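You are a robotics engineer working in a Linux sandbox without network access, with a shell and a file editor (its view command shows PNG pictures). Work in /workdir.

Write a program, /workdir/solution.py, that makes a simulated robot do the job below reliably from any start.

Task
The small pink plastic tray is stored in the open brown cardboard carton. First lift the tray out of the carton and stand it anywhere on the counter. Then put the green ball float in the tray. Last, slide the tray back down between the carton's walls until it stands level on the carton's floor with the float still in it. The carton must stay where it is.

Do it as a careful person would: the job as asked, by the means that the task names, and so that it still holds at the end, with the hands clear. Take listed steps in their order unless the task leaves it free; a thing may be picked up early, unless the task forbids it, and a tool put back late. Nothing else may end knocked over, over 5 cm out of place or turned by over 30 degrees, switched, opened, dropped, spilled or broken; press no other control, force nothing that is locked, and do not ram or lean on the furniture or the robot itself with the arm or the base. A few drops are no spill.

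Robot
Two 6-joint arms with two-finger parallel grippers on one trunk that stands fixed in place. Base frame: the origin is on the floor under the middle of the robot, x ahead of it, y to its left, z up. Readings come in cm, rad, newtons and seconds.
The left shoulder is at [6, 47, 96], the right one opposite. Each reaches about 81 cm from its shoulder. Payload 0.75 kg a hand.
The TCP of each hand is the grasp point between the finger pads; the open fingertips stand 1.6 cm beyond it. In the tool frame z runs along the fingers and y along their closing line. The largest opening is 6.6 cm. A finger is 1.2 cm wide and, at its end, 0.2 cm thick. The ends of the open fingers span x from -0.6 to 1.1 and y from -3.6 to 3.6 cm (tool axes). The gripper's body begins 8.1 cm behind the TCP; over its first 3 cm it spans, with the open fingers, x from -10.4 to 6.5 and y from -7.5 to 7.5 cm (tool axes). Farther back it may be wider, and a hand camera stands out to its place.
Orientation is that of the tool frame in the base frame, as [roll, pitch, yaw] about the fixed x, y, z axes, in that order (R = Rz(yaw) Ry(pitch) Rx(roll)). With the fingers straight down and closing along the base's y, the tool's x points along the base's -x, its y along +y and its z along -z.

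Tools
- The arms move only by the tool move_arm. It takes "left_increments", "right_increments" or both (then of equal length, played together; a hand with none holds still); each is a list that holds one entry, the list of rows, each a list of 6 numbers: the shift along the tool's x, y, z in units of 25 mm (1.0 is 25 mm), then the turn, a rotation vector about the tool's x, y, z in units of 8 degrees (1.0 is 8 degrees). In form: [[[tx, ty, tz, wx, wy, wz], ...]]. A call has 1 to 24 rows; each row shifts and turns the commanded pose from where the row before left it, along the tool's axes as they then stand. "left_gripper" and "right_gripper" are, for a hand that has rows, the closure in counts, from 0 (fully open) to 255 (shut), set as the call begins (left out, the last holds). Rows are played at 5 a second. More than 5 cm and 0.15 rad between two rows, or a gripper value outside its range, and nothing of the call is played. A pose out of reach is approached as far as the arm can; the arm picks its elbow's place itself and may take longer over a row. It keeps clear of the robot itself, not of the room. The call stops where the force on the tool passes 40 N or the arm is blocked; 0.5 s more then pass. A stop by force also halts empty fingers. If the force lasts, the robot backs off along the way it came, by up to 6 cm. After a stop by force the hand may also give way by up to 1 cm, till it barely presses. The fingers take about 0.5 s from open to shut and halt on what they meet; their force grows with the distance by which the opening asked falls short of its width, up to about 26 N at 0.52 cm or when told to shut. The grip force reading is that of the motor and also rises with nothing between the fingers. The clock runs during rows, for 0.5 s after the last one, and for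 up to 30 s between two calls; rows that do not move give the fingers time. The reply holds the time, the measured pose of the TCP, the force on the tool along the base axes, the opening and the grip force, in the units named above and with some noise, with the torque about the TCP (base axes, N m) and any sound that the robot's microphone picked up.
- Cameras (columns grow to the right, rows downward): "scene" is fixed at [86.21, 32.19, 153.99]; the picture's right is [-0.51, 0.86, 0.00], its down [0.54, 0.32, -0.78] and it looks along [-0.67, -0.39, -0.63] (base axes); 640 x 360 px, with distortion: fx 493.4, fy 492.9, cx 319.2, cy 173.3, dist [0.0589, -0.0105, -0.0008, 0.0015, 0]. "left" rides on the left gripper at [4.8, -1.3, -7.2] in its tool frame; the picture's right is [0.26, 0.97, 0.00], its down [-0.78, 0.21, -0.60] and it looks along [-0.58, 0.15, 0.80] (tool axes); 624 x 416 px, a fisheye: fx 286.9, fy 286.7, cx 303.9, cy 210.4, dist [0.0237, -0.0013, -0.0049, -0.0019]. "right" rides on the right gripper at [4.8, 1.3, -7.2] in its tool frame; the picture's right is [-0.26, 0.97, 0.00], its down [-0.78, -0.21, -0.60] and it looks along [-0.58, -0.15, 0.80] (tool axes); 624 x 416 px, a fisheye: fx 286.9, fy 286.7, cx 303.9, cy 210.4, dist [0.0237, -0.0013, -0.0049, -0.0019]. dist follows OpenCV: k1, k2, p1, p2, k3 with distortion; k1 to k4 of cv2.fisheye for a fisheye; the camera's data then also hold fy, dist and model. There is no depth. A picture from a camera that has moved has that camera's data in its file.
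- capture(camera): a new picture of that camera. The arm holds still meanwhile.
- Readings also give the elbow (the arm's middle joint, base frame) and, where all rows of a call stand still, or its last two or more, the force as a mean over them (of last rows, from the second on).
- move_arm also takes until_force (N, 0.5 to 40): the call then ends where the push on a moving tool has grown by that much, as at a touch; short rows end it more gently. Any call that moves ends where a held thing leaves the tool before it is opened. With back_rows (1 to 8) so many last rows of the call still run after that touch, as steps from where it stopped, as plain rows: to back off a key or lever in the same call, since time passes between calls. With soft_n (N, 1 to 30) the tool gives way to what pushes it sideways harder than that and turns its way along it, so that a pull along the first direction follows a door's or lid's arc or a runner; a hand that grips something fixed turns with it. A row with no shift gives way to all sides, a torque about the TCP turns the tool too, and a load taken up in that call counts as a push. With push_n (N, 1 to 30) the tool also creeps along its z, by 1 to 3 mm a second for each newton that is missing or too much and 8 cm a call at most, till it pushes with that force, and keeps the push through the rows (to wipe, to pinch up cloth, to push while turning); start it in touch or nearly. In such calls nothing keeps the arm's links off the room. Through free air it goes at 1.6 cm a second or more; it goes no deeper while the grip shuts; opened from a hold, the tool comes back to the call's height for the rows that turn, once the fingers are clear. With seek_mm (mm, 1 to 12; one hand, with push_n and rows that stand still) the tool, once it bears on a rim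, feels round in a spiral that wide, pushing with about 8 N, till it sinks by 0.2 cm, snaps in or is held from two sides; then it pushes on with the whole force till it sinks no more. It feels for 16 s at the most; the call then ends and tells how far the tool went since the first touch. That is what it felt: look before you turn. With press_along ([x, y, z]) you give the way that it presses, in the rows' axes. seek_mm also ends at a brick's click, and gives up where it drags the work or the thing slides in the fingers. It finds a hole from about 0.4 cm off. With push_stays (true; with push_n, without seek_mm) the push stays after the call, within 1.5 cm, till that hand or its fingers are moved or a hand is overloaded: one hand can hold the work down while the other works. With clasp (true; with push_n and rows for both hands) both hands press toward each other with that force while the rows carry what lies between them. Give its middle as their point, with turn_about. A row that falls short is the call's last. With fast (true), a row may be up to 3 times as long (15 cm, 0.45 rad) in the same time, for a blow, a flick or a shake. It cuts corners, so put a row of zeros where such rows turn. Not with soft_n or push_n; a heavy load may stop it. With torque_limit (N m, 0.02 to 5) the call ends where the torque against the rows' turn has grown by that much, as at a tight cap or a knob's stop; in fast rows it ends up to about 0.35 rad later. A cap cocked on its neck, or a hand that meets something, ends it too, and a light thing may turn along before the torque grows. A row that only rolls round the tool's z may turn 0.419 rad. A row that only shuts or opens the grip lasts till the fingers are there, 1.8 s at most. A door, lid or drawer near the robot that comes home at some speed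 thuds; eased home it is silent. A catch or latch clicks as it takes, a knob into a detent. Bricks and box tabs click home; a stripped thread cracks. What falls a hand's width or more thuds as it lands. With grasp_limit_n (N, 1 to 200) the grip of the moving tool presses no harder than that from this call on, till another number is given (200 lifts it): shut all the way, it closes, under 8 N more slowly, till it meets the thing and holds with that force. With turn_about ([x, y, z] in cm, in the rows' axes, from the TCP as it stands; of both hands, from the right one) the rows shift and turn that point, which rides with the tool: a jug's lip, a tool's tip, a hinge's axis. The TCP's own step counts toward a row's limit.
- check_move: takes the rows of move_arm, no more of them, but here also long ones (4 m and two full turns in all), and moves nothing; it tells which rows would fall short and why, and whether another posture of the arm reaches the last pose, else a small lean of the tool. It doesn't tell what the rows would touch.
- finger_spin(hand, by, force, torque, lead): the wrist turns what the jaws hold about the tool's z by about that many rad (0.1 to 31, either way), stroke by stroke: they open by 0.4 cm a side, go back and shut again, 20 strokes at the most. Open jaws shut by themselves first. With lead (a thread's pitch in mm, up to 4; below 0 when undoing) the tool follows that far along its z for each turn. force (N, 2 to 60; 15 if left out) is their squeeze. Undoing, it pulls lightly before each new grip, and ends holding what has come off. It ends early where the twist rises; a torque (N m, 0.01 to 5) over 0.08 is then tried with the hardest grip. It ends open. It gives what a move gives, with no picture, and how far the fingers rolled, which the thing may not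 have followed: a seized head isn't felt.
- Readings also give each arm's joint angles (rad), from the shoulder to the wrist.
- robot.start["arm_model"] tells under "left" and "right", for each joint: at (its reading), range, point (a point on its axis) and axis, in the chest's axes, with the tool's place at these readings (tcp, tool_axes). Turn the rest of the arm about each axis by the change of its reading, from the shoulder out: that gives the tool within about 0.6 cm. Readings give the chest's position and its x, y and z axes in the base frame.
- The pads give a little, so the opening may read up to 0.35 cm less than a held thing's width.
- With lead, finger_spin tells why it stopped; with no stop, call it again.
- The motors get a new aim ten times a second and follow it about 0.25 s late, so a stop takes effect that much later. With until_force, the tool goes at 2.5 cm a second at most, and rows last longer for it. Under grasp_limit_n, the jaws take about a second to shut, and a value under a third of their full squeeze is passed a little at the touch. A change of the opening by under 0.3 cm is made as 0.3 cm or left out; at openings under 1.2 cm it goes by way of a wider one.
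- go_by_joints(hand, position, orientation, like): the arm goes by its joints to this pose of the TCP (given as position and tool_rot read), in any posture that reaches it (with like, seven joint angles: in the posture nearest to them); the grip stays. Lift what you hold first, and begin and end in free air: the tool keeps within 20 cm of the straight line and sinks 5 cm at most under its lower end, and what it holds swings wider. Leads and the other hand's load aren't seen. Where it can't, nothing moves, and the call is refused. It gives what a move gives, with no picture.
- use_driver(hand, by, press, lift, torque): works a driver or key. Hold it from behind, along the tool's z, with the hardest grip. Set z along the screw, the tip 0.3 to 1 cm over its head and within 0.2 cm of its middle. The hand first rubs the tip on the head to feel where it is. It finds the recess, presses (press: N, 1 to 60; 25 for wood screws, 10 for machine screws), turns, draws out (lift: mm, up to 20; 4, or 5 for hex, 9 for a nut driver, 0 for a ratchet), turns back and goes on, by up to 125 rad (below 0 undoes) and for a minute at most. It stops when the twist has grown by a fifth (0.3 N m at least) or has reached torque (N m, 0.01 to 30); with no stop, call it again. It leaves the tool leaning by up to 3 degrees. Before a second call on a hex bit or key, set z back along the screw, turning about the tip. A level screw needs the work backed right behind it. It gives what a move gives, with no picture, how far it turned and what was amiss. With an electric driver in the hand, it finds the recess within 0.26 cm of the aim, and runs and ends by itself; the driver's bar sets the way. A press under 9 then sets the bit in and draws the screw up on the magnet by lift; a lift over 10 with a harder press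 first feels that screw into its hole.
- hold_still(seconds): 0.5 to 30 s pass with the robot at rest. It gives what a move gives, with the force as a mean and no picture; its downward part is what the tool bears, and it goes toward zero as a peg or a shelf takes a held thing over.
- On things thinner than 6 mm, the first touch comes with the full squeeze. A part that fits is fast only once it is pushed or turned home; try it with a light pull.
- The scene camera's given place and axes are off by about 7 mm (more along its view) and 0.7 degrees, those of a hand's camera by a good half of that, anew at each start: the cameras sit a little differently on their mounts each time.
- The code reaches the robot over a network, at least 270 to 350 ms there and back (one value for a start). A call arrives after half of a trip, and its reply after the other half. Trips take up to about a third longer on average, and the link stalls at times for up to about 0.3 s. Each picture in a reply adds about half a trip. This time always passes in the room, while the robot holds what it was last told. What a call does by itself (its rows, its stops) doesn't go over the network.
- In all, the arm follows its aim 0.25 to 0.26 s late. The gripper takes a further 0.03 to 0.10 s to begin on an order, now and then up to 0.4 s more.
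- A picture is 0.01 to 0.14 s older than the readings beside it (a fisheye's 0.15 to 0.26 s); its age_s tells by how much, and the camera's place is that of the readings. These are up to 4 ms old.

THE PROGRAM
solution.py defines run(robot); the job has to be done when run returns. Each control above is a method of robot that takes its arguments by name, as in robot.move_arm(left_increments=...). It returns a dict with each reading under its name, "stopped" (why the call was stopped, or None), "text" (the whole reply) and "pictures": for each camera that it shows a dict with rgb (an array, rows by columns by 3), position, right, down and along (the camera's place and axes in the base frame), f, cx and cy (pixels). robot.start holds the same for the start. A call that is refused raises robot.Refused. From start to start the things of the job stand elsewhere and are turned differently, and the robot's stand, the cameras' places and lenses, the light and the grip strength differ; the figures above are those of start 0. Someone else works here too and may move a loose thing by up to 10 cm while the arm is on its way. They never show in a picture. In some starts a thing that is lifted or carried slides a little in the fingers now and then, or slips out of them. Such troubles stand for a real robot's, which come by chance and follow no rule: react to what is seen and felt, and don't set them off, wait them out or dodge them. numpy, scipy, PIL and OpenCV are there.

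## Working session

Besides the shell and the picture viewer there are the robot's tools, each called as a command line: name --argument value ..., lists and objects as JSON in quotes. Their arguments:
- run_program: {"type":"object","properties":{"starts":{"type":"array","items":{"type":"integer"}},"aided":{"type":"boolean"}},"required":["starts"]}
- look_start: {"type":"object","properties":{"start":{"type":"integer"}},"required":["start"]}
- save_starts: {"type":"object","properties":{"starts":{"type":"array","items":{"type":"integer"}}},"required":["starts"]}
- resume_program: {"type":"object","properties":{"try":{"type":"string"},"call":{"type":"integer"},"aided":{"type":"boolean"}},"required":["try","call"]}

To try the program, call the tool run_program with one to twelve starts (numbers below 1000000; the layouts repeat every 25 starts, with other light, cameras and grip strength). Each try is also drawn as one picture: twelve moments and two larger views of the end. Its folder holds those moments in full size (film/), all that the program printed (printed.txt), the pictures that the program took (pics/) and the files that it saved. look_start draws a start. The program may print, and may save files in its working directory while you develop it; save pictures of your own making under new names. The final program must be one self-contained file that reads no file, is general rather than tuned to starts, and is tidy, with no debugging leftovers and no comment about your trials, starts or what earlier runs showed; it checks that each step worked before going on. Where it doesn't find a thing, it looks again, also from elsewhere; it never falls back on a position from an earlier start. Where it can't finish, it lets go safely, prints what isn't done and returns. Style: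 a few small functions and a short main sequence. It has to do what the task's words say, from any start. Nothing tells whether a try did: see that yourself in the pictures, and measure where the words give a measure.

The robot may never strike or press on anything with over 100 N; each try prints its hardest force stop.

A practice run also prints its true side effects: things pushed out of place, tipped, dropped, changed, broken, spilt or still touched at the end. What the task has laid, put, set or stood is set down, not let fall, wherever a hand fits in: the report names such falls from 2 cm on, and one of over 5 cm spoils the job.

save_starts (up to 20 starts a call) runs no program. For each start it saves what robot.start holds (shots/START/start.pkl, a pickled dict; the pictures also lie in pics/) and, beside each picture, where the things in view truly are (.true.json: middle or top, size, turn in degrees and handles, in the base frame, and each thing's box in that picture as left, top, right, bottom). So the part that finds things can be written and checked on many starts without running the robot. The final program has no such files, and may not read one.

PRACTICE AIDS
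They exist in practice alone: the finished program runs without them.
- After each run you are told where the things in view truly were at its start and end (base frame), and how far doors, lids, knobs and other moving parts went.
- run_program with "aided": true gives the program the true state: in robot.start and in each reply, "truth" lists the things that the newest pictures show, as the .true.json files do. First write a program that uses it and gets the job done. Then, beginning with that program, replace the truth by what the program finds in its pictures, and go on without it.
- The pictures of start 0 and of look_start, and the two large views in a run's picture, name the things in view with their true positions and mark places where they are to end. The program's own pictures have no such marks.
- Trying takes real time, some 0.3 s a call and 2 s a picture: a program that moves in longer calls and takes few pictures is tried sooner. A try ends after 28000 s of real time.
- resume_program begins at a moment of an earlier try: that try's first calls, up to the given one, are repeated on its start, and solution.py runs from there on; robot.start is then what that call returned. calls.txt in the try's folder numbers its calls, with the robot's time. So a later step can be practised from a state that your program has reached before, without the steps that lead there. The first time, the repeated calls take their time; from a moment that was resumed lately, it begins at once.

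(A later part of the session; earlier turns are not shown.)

View /tmp/m_scene0.png

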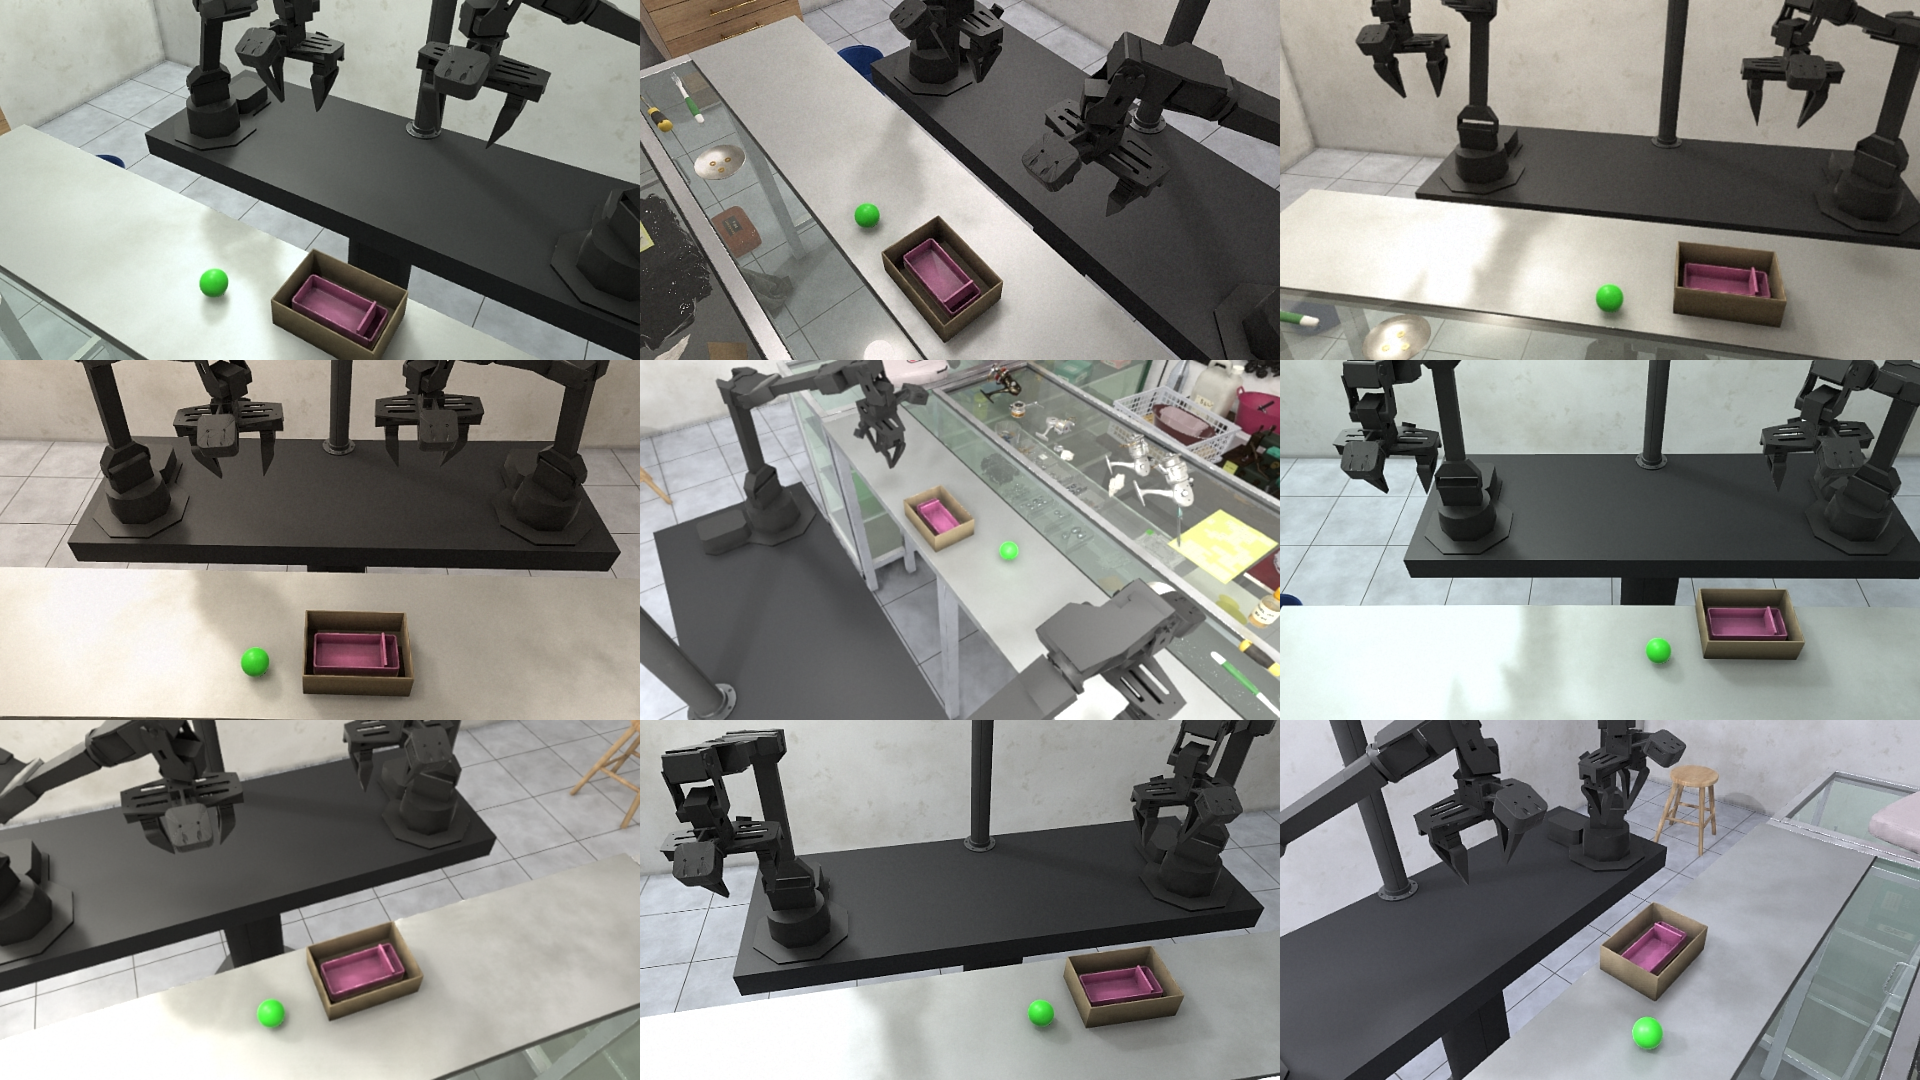

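View /tmp/m_scene1.png

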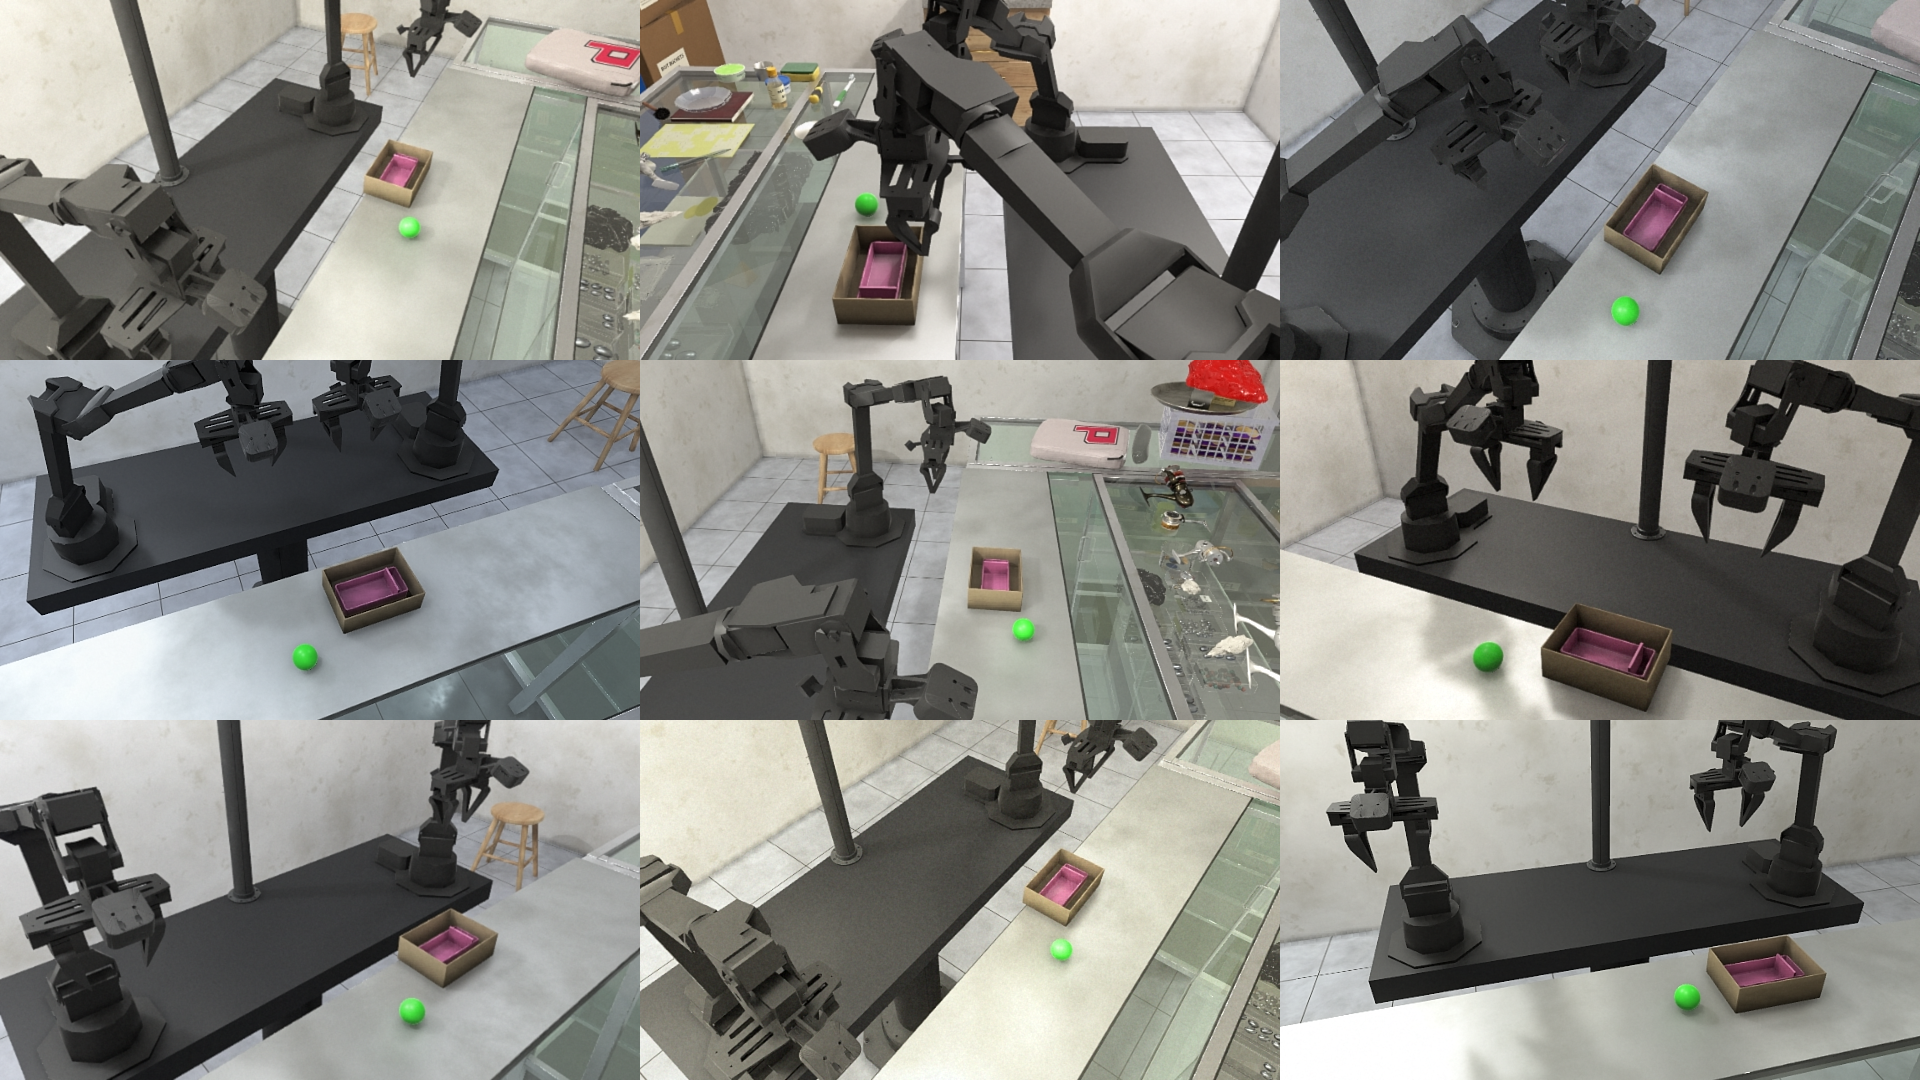

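View /tmp/m_scene2.png

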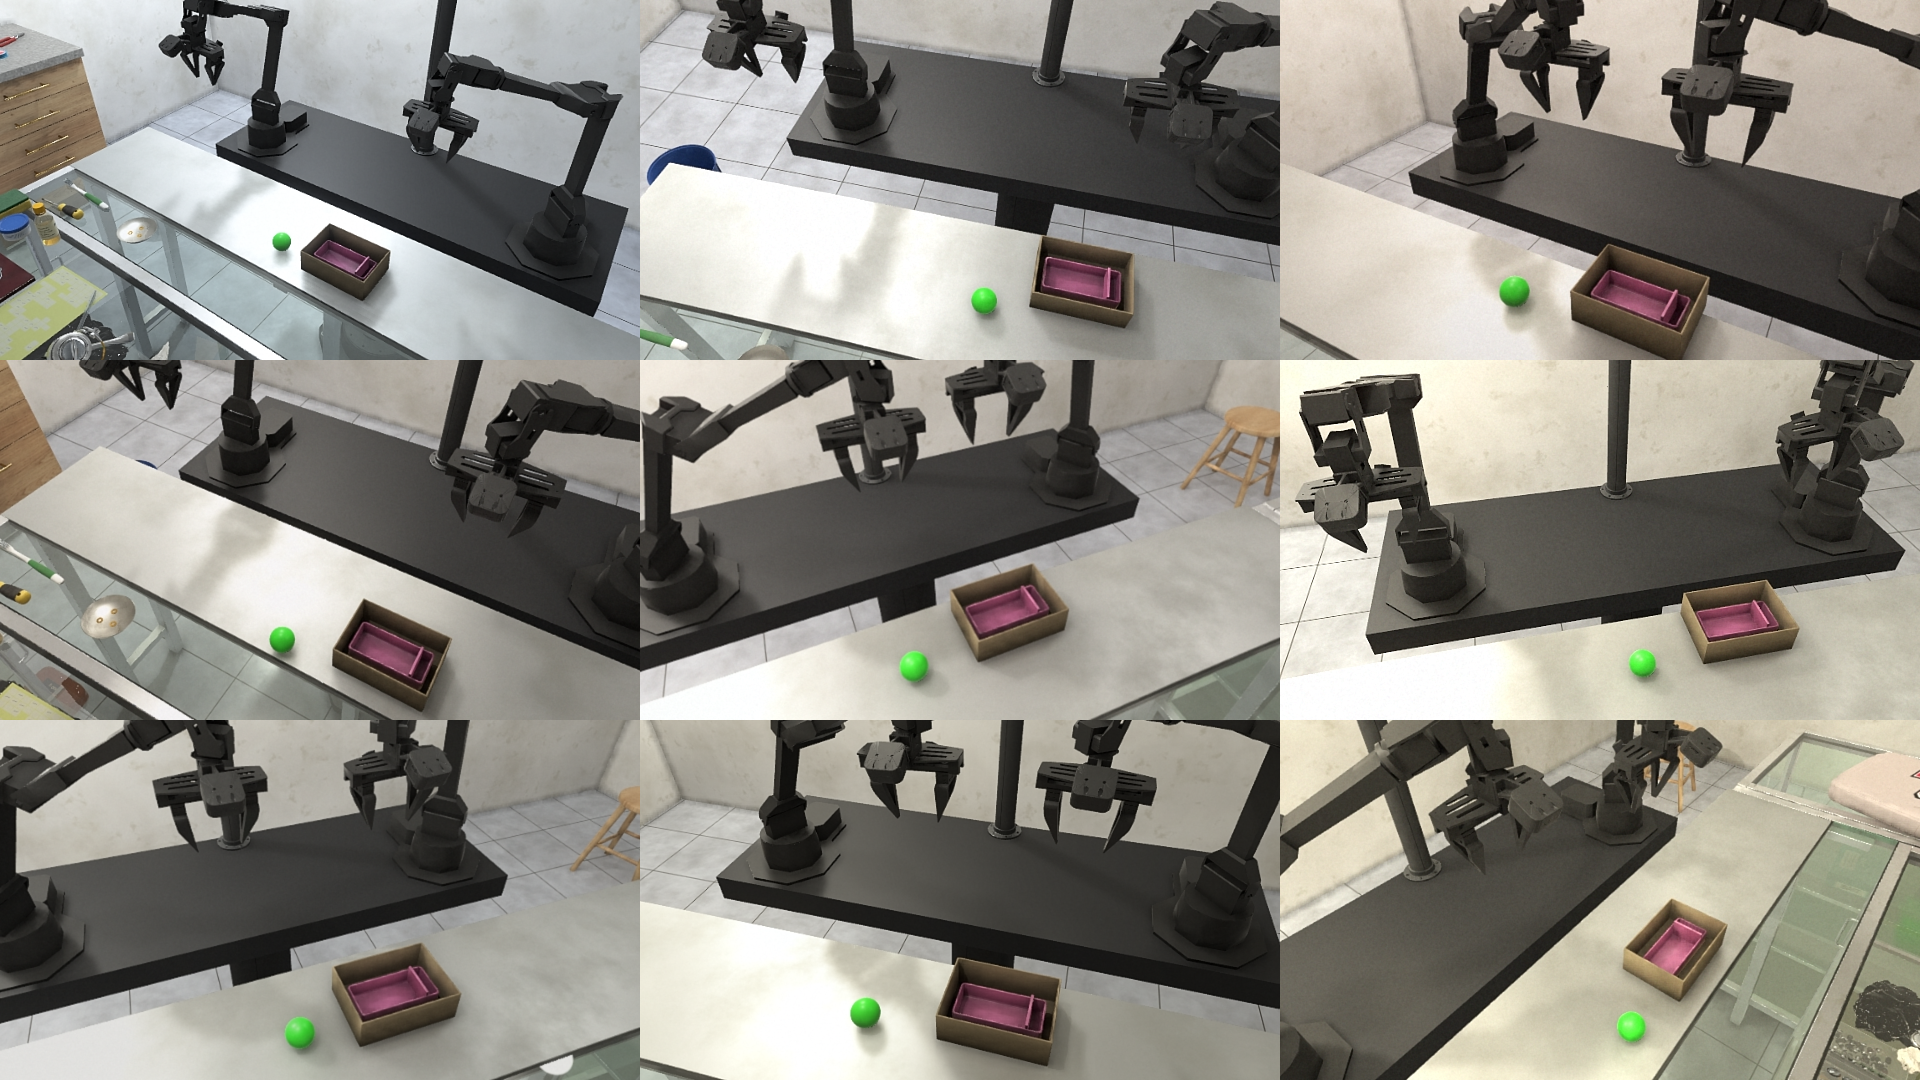

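```bash
cd /workdir; python3 - <<'E'
from PIL import Image
import json
ids=[0,1,3,5,8,10,14,20,21,25,13,2]
M=Image.new('RGB',(1600,1200))
for j,i in enumerate(ids):
    b=[t for t in json.load(open(f'shots/{i}/pics/000_scene.true.json'))['things'] if t['name']=='open line carton'][0]['box']
    cx,cy=(b[0]+b[2])/2,(b[1]+b[3])/2; r=max(b[2]-b[0],b[3]-b[1])/2
    im=Image.open(f'shots/{i}/pics/000_scene.png').crop((int(cx-r),int(cy-r),int(cx+r),int(cy+r))).resize((400,400),Image.BICUBIC)
    M.paste(im,(j%4*400,j//4*400))
M.save('/tmp/z.png')
M=Image.new('RGB',(624*3,416*3))
for j in range(9):
    M.paste(Image.open(f'/workdir/shots/{j+1}/pics/000_left.png'),(j%3*624,j//3*416))
M.save('/tmp/l.png')
E
```

```text
(no output)
```

View /tmp/z.png

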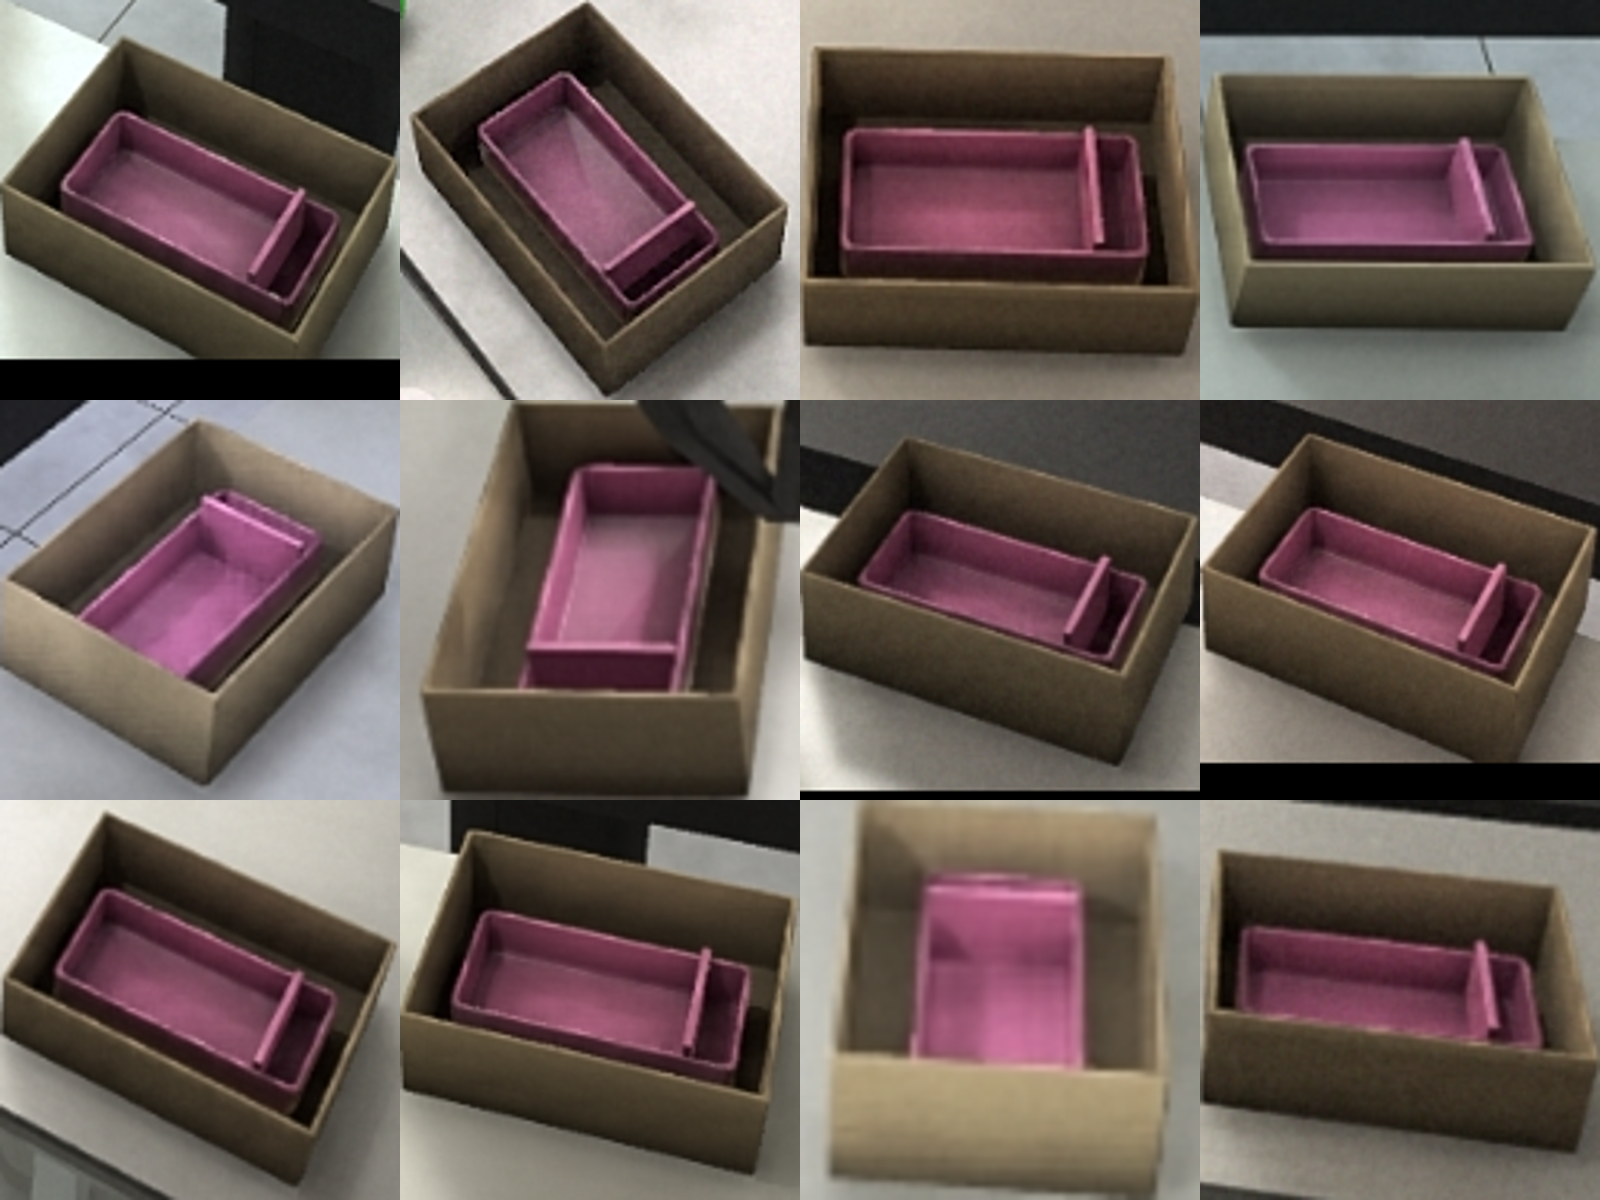

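View /tmp/l.png

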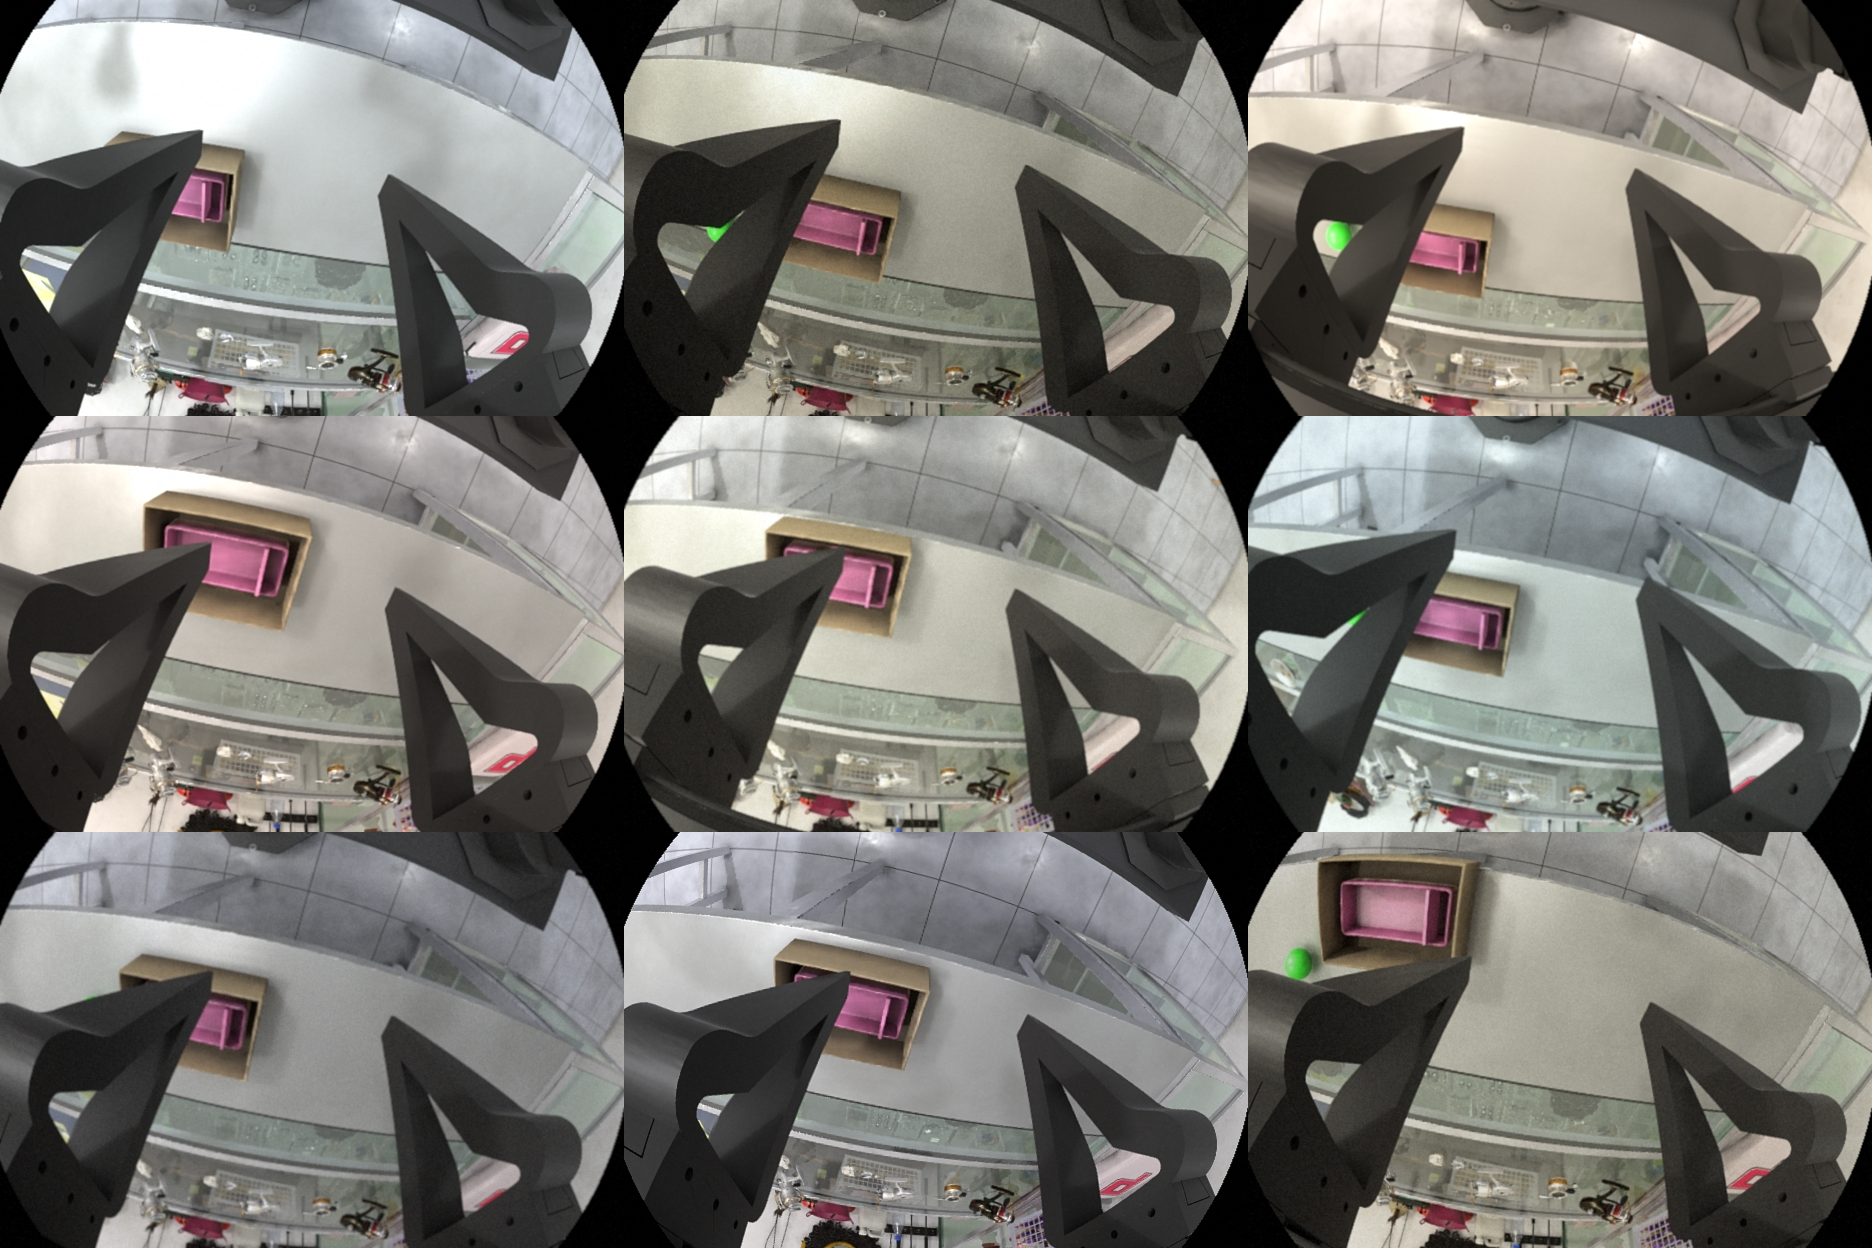

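```bash
cd /workdir; mkdir -p dev; cat > solution.py <<'E'
import numpy as np, pickle, time
from scipy.spatial.transform import Rotation as Rot
LOG=[]
def pose(s,h): return np.array(s[h+'_position'],float), Rot.from_euler('xyz',s[h+'_tool_rot']).as_matrix()
def orient(az,tilt):
    return (Rot.from_euler('z',az,degrees=True)*Rot.from_euler('y',180-tilt,degrees=True)).as_matrix()
class A:
    def __init__(s,robot): s.r=robot; s.s=robot.start
    def move(s,h,p,R,grip=None,step=2.0,**k):
        p0,R0=pose(s.s,h); rv=Rot.from_matrix(R0.T@R).as_rotvec()
        n=int(min(24,max(1,np.ceil(np.linalg.norm(p-p0)/step),np.ceil(np.linalg.norm(rv)/0.1))))
        rows=[];Rc=R0
        for i in range(n):
            rows.append(list(Rc.T@(p-p0)/n/2.5)+list(np.degrees(rv/n)/8)); Rc=Rc@Rot.from_rotvec(rv/n).as_matrix()
        a={h+'_increments':[rows]}
        if grip is not None: a[h+'_gripper']=grip
        s.s=s.r.move_arm(**a,**k)
        p1,R1=pose(s.s,h)
        print(h,'t',s.s['time'],'n',n,'err',np.round(p1-p,2),np.round(np.degrees(Rot.from_matrix(R1@R.T).as_rotvec()),1),s.s['stopped'],list(s.s['pictures']),'F',s.s[h+'_force'],'w',s.s[h+'_grip_width'],s.s[h+'_grasp_force'])
    def grip(s,h,g):
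        s.s=s.r.move_arm(**{h+'_increments':[[[0]*6]*3],h+'_gripper':g}); print('grip',g,s.s[h+'_grip_width'],s.s[h+'_grasp_force'],s.s[h+'_position'],s.s['time'])
    def snap(s,c,tag):
        r=s.r.capture(camera=c)
        LOG.append(dict(tag=tag,cam=c,pic=dict(r['pictures'][c]),state={k:v for k,v in s.s.items() if k!='pictures'},truth=r.get('truth')))
        return r
def run(robot):
    a=A(robot)
    T={t['name']:t for t in robot.start['truth']} if isinstance(robot.start['truth'],list) else robot.start['truth']
    c=np.array(T['pink desk tray']['centre']); b=np.array(T['ball float']['centre'])
    r=a.snap('left','start'); print(r['text']); print(r.keys())
    a.move('left',c+[-5,22,8],orient(0,0)); print(a.s['text'])
    a.move('left',c+[-5,22,8],orient(0,0))
    for g in (0,64,128,170,200,255):
        a.grip('left',g); a.snap('left',f'g{g}')
    a.grip('left',0)
    for d,t in (((-8,0,14),0),((-3,0,10),0),((-6,0,10),25),((-3,4.5,8),25),((-1,4.5,5),25)):
        a.move('left',c+d,orient(0,t)); a.move('left',c+d,orient(0,t)); a.snap('left',f'v{d}{t}')
    a.grip('left',180); a.snap('left','narrow')
    a.snap('scene','narrow')
    a.move('left',c+[0,4.5,3.5],orient(0,25)); a.snap('left','narrow2')
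    a.move('left',c+[-5,14,14],orient(0,25))
    for d,t in (((-8,-8,10),35),((-4,-4,6),35),((-2,-2,3),35)):
        a.move('right',b+d,orient(45,t)); a.move('right',b+d,orient(45,t)); a.snap('right',f'b{d}{t}')
    a.snap('scene','end')
    pickle.dump(LOG,open('log.pkl','wb'))
E
```

```text
(no output)
```

run_program --starts '[0]' --aided true

```text
start 0: the program ran to its end; ended at 54 s after 47 calls; force stops 0; side effects: none; picture: runs/003_start0/film.png
truly, at the start (base frame, cm): pink desk tray middle [45.9, 12.0, 94.2], turned -90.0 degrees; glass counter top [81.5, 0.0, 92.0], turned -90.0 degrees; ball float middle [51.5, -6.8, 94.1], turned -26.0 degrees; line carton top [45.9, 12.0, 92.4], turned 0.0 degrees; open line carton middle [45.9, 12.0, 94.7], turned 0.0 degrees
truly, at the end (base frame, cm): pink desk tray middle [45.9, 12.0, 94.2], turned -90.0 degrees; glass counter top [81.5, 0.0, 92.0], turned -90.0 degrees; ball float middle [51.5, -6.8, 94.1], turned -26.0 degrees; line carton top [45.9, 12.0, 92.4], turned 0.0 degrees; open line carton middle [45.9, 12.0, 94.7], turned 0.0 degrees; steel washer dish middle [73.0, -35.0, 92.7], turned -90.0 degrees
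7, -0.14, 0.01]
right_grip_width: 6.59
right_grasp_force: 0.1
right_joint angles: [1.063, 0.506, 0.0, 0.524, 0.0, 2.124, 1.061]
right_elbow: [15.6, -29.71, 119.31]
left joints allow a turn about the tool's z of: [3.316, -2.618]
chest position: [-0.0, 0.0, 96.01]
chest axes: [[1.0, 0.0, 0.0], [0.0, 1.0, 0.0], [0.0, 0.0, 1.0]]
left t 4.7 n 1 err [-0.01  0.03  0.01] [-0.3 -0.1  0.1] None [] F [0.7, -0.9, 6.4] w 6.59 0.1
grip 0 6.59 0.0 [40.89, 34.06, 102.1] 6.1
grip 64 4.89 0.2 [40.91, 34.12, 102.07] 8.2
grip 128 3.29 0.0 [40.96, 34.14, 101.96] 10.3
grip 170 2.19 0.1 [40.94, 34.12, 101.92] 12.2
grip 200 1.4 0.0 [40.96, 34.14, 101.9] 14.4
grip 255 0.0 20.4 [40.96, 34.14, 101.88] 16.5
grip 0 6.59 0.1 [40.96, 34.14, 101.85] 18.8
left t 22.1 n 12 err [ 0.26  0.12 -0.21] [0.4 0.1 0.2] None [] F [-14.6, 16.1, -11.1] w 6.59 0.0
left t 23.2 n 1 err [ 0.09 -0.08 -0.17] [0.3 0.2 0.1] None [] F [-6.8, 8.0, -5.4] w 6.59 0.0
left t 25.3 n 4 err [-0.37 -0.04  0.19] [ 0.2  0.1 -0.3] None [] F [-17.0, 14.9, -7.7] w 6.59 0.2
left t 26.5 n 1 err [0.1  0.06 0.05] [-0.3  0.1  0.2] None [] F [-11.7, 11.9, -4.6] w 6.59 0.1
left t 28.9 n 5 err [ 0.2  -0.18 -1.54] [1. 1. 0.] None [] F [12.6, -16.2, 3.6] w 6.59 0.0
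left t 30.0 n 1 err [-0.02  0.   -0.35] [ 0.4 -0.2 -0.1] None [] F [2.2, -1.6, -6.5] w 6.59 0.0
left t 31.9 n 3 err [-0.1  -0.15  0.54] [-0.5 -0.2 -0.1] None [] F [12.2, -14.3, 3.1] w 6.59 0.1
left t 33.0 n 1 err [-0.02  0.    0.29] [-0.5 -0.1  0.1] None [] F [8.9, -11.6, 4.2] w 6.59 0.1
left t 34.8 n 2 err [-0.23  0.12  1.41] [-1.2 -1.2  0. ] None [] F [0.6, -2.0, 6.7] w 6.59 0.1
left t 35.8 n 1 err [ 0.    0.13 -0.32] [0.3 0.2 0.1] None [] F [-6.3, 5.2, 1.3] w 6.59 0.1
grip 180 1.92 0.1 [45.03, 16.65, 98.71] 38.0
left t 40.2 n 1 err [-0.18  0.04 -0.05] [0.3 0.3 0. ] None [] F [-5.3, 4.5, 0.7] w 1.92 0.0
left t 43.1 n 8 err [ 0.64 -0.44 -0.92] [ 0.3  0.6 -0.2] None [] F [10.5, -8.8, 1.5] w 1.92 0.1
right t 46.1 n 11 err [ 0.07  0.24 -0.83] [-0.4  1.1  0.1] None [] F [13.2, 11.3, 4.0] w 6.59 0.0
right t 47.2 n 1 err [ 0.01 -0.02 -0.15] [0.2 0.2 0.2] None [] F [12.4, 11.0, 4.2] w 6.59 0.0
right t 49.4 n 4 err [-0.25 -0.71  1.25] [ 0.5 -0.7 -0.3] None [] F [-11.1, -10.2, -3.0] w 6.59 0.1
right t 50.4 n 1 err [0.11 0.12 0.06] [-0.1 -0.3 -0.3] None [] F [-11.7, -11.5, -3.2] w 6.59 0.0
right t 52.3 n 3 err [-0.02  0.   -0.25] [-0.1  0.3  0.1] None [] F [-12.9, -10.8, -1.9] w 6.59 0.0
right t 53.4 n 1 err [ 0.13  0.14 -0.02] [0.1 0.  0.1] None [] F [-6.3, -5.4, -1.1] w 6.59 0.0
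```

```bash
cd /workdir; ls runs/003_start0 runs/003_start0/pics | head -70; head -30 runs/003_start0/printed.txt; head -12 runs/003_start0/calls.txt | cut -c1-250; python3 - <<'E'
import pickle
from PIL import Image, ImageDraw
L=pickle.load(open('/workdir/runs/003_start0/log.pkl','rb'))
L=[l for l in L if l['cam']!='scene']
sel=[1,3,4,7,8,9,10,11,12,13,15,16]
M=Image.new('RGB',(624*3,416*4))
for j,i in enumerate(sel):
    im=Image.fromarray(L[i]['pic']['rgb']); ImageDraw.Draw(im).text((250,5),L[i]['tag'],fill='red'); M.paste(im,(j%3*624,j//3*416))
M.save('/tmp/a.png')
E
```

```text
runs/003_start0:
calls.txt
film
film.png
log.pkl
pics
printed.txt
solution.py

runs/003_start0/pics:
000_left.json
000_left.png
000_right.json
000_right.png
000_scene.json
000_scene.png
001_left.json
001_left.png
006_left.json
006_left.png
008_left.json
008_left.png
010_left.json
010_left.png
013_left.json
013_left.png
015_left.json
015_left.png
017_left.json
017_left.png
022_left.json
022_left.png
026_left.json
026_left.png
029_left.json
029_left.png
033_left.json
033_left.png
037_left.json
037_left.png
039_left.json
039_left.png
040_scene.json
040_scene.png
042_left.json
042_left.png
047_right.json
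047_right.png
050_right.json
050_right.png
054_right.json
054_right.png
055_scene.json
055_scene.png
taken
dict_keys(['stopped', 'text', 'taken', 'truth', 'pictures'])
left t 3.6 n 12 err [-0.17 -0.2   0.49] [-0.6 -0.1 -0.3] None [] F [0.7, 0.3, 6.2] w 6.59 0.0
time: 3.6
left_position: [40.73, 33.8, 102.69]
left_tool_rot: [-3.131, 0.002, 3.136]
left_force: [0.7, 0.3, 6.2]
left_moment: [0.26, 0.4, 0.04]
left_grip_width: 6.59
left_grasp_force: 0.0
left_joint angles: [0.36, 0.042, 0.0, 1.63, 0.009, 1.464, 0.353]
left_elbow: [12.8, 44.51, 125.71]
right_position: [28.05, -7.46, 114.8]
right_tool_rot: [-3.131, -0.005, -3.14]
right_force: [-5.7, -10.8, -8.6]
right_moment: [0.27, -0.14, 0.01]
right_grip_width: 6.59
right_grasp_force: 0.1
right_joint angles: [1.063, 0.506, 0.0, 0.524, 0.0, 2.124, 1.061]
right_elbow: [15.6, -29.71, 119.31]
left joints allow a turn about the tool's z of: [3.316, -2.618]
chest position: [-0.0, 0.0, 96.01]
chest axes: [[1.0, 0.0, 0.0], [0.0, 1.0, 0.0], [0.0, 0.0, 1.0]]
left t 4.7 n 1 err [-0.01  0.03  0.01] [-0.3 -0.1  0.1] None [] F [0.7, -0.9, 6.4] w 6.59 0.1
grip 0 6.59 0.0 [40.89, 34.06, 102.1] 6.1
grip 64 4.89 0.2 [40.91, 34.12, 102.07] 8.2
grip 128 3.29 0.0 [40.96, 34.14, 101.96] 10.3
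grip 170 2.19 0.1 [40.94, 34.12, 101.92] 12.2
grip 200 1.4 0.0 [40.96, 34.14, 101.9] 14.4
grip 255 0.0 20.4 [40.96, 34.14, 101.88] 16.5
1 0.2 s capture
2 3.6 s move_arm
3 4.7 s move_arm
4 6.1 s move_arm
5 6.4 s capture
6 8.2 s move_arm
7 8.5 s capture
8 10.3 s move_arm
9 10.6 s capture
10 12.2 s move_arm
11 12.6 s capture
12 14.4 s move_arm
```

View /tmp/a.png

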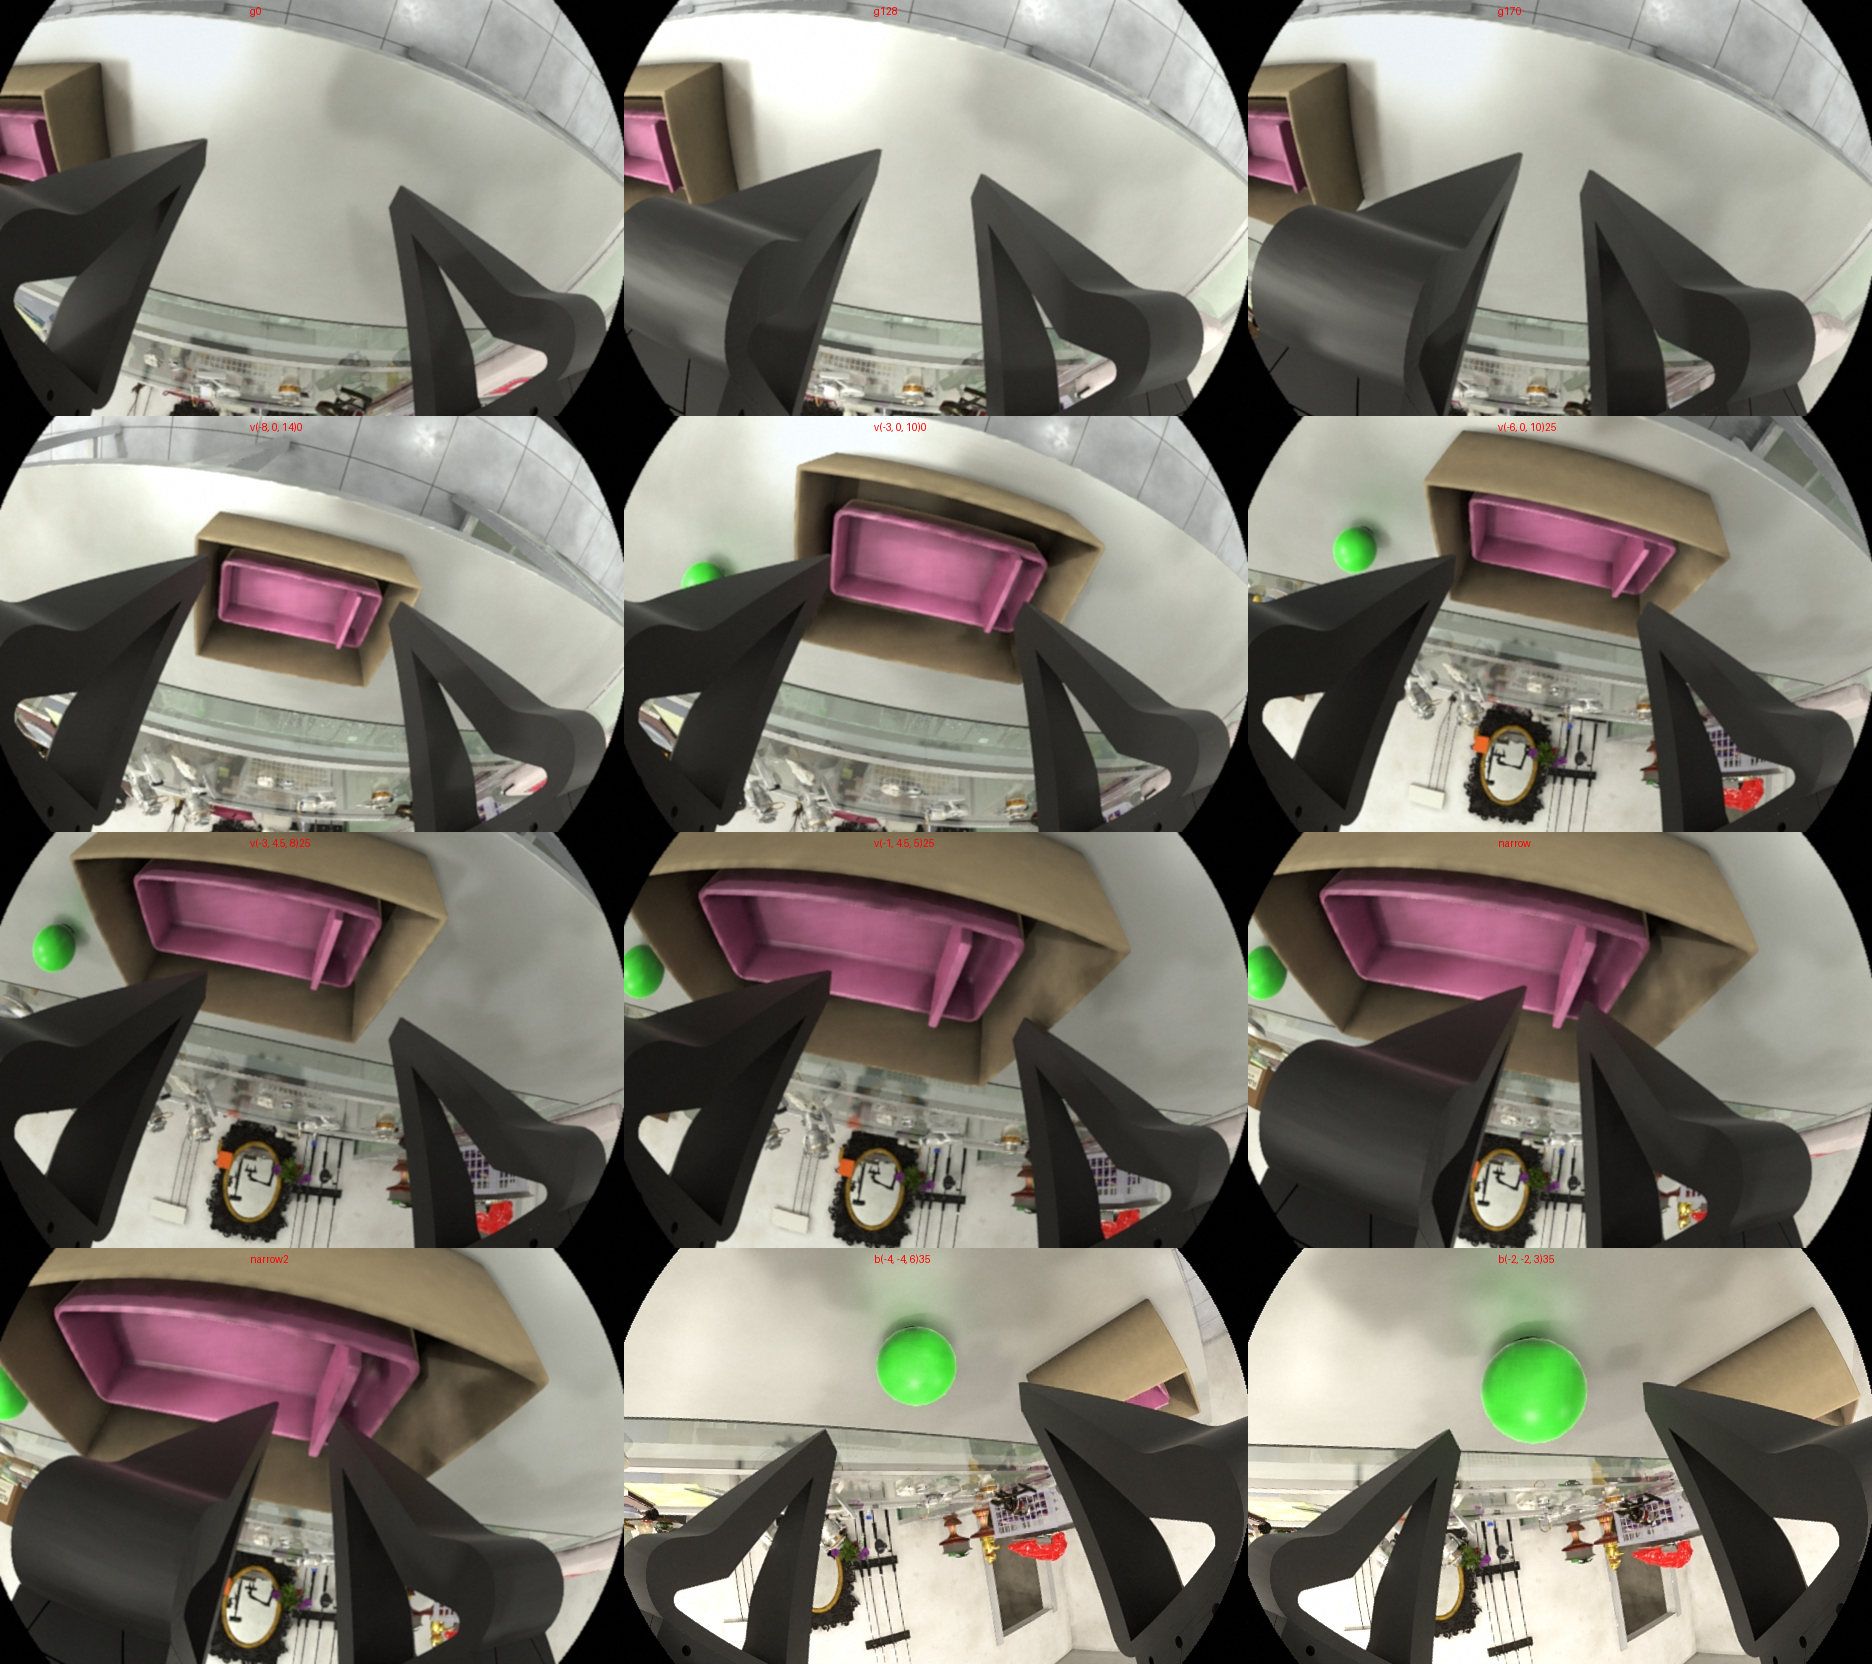

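```bash
cd /workdir; python3 - <<'E'
import pickle, numpy as np, cv2
from PIL import Image, ImageDraw
L=pickle.load(open('/workdir/runs/003_start0/log.pkl','rb'))
L=[l for l in L if l['cam']!='scene']
def crop(i,x0,y0,x1,y1,k):
    im=Image.fromarray(L[i]['pic']['rgb']).crop((x0,y0,x1,y1)).resize(((x1-x0)*k,(y1-y0)*k),Image.BICUBIC)
    d=ImageDraw.Draw(im)
    for x in range((x0//20+1)*20,x1,20): d.line([((x-x0+.5)*k,0),((x-x0+.5)*k,8)],fill='yellow'); d.text(((x-x0)*k,10),str(x),fill='yellow')
    for y in range((y0//20+1)*20,y1,20): d.line([(0,(y-y0+.5)*k),(8,(y-y0+.5)*k)],fill='yellow'); d.text((10,(y-y0)*k),str(y),fill='yellow')
    return im
a=crop(8,160,25,490,275,4); b=crop(11,60,10,520,260,3)
M=Image.new('RGB',(1380,1750)); M.paste(a,(0,0)); M.paste(b,(0,1000)); M.save('/tmp/a.png')
E
```

```text
(no output)
```

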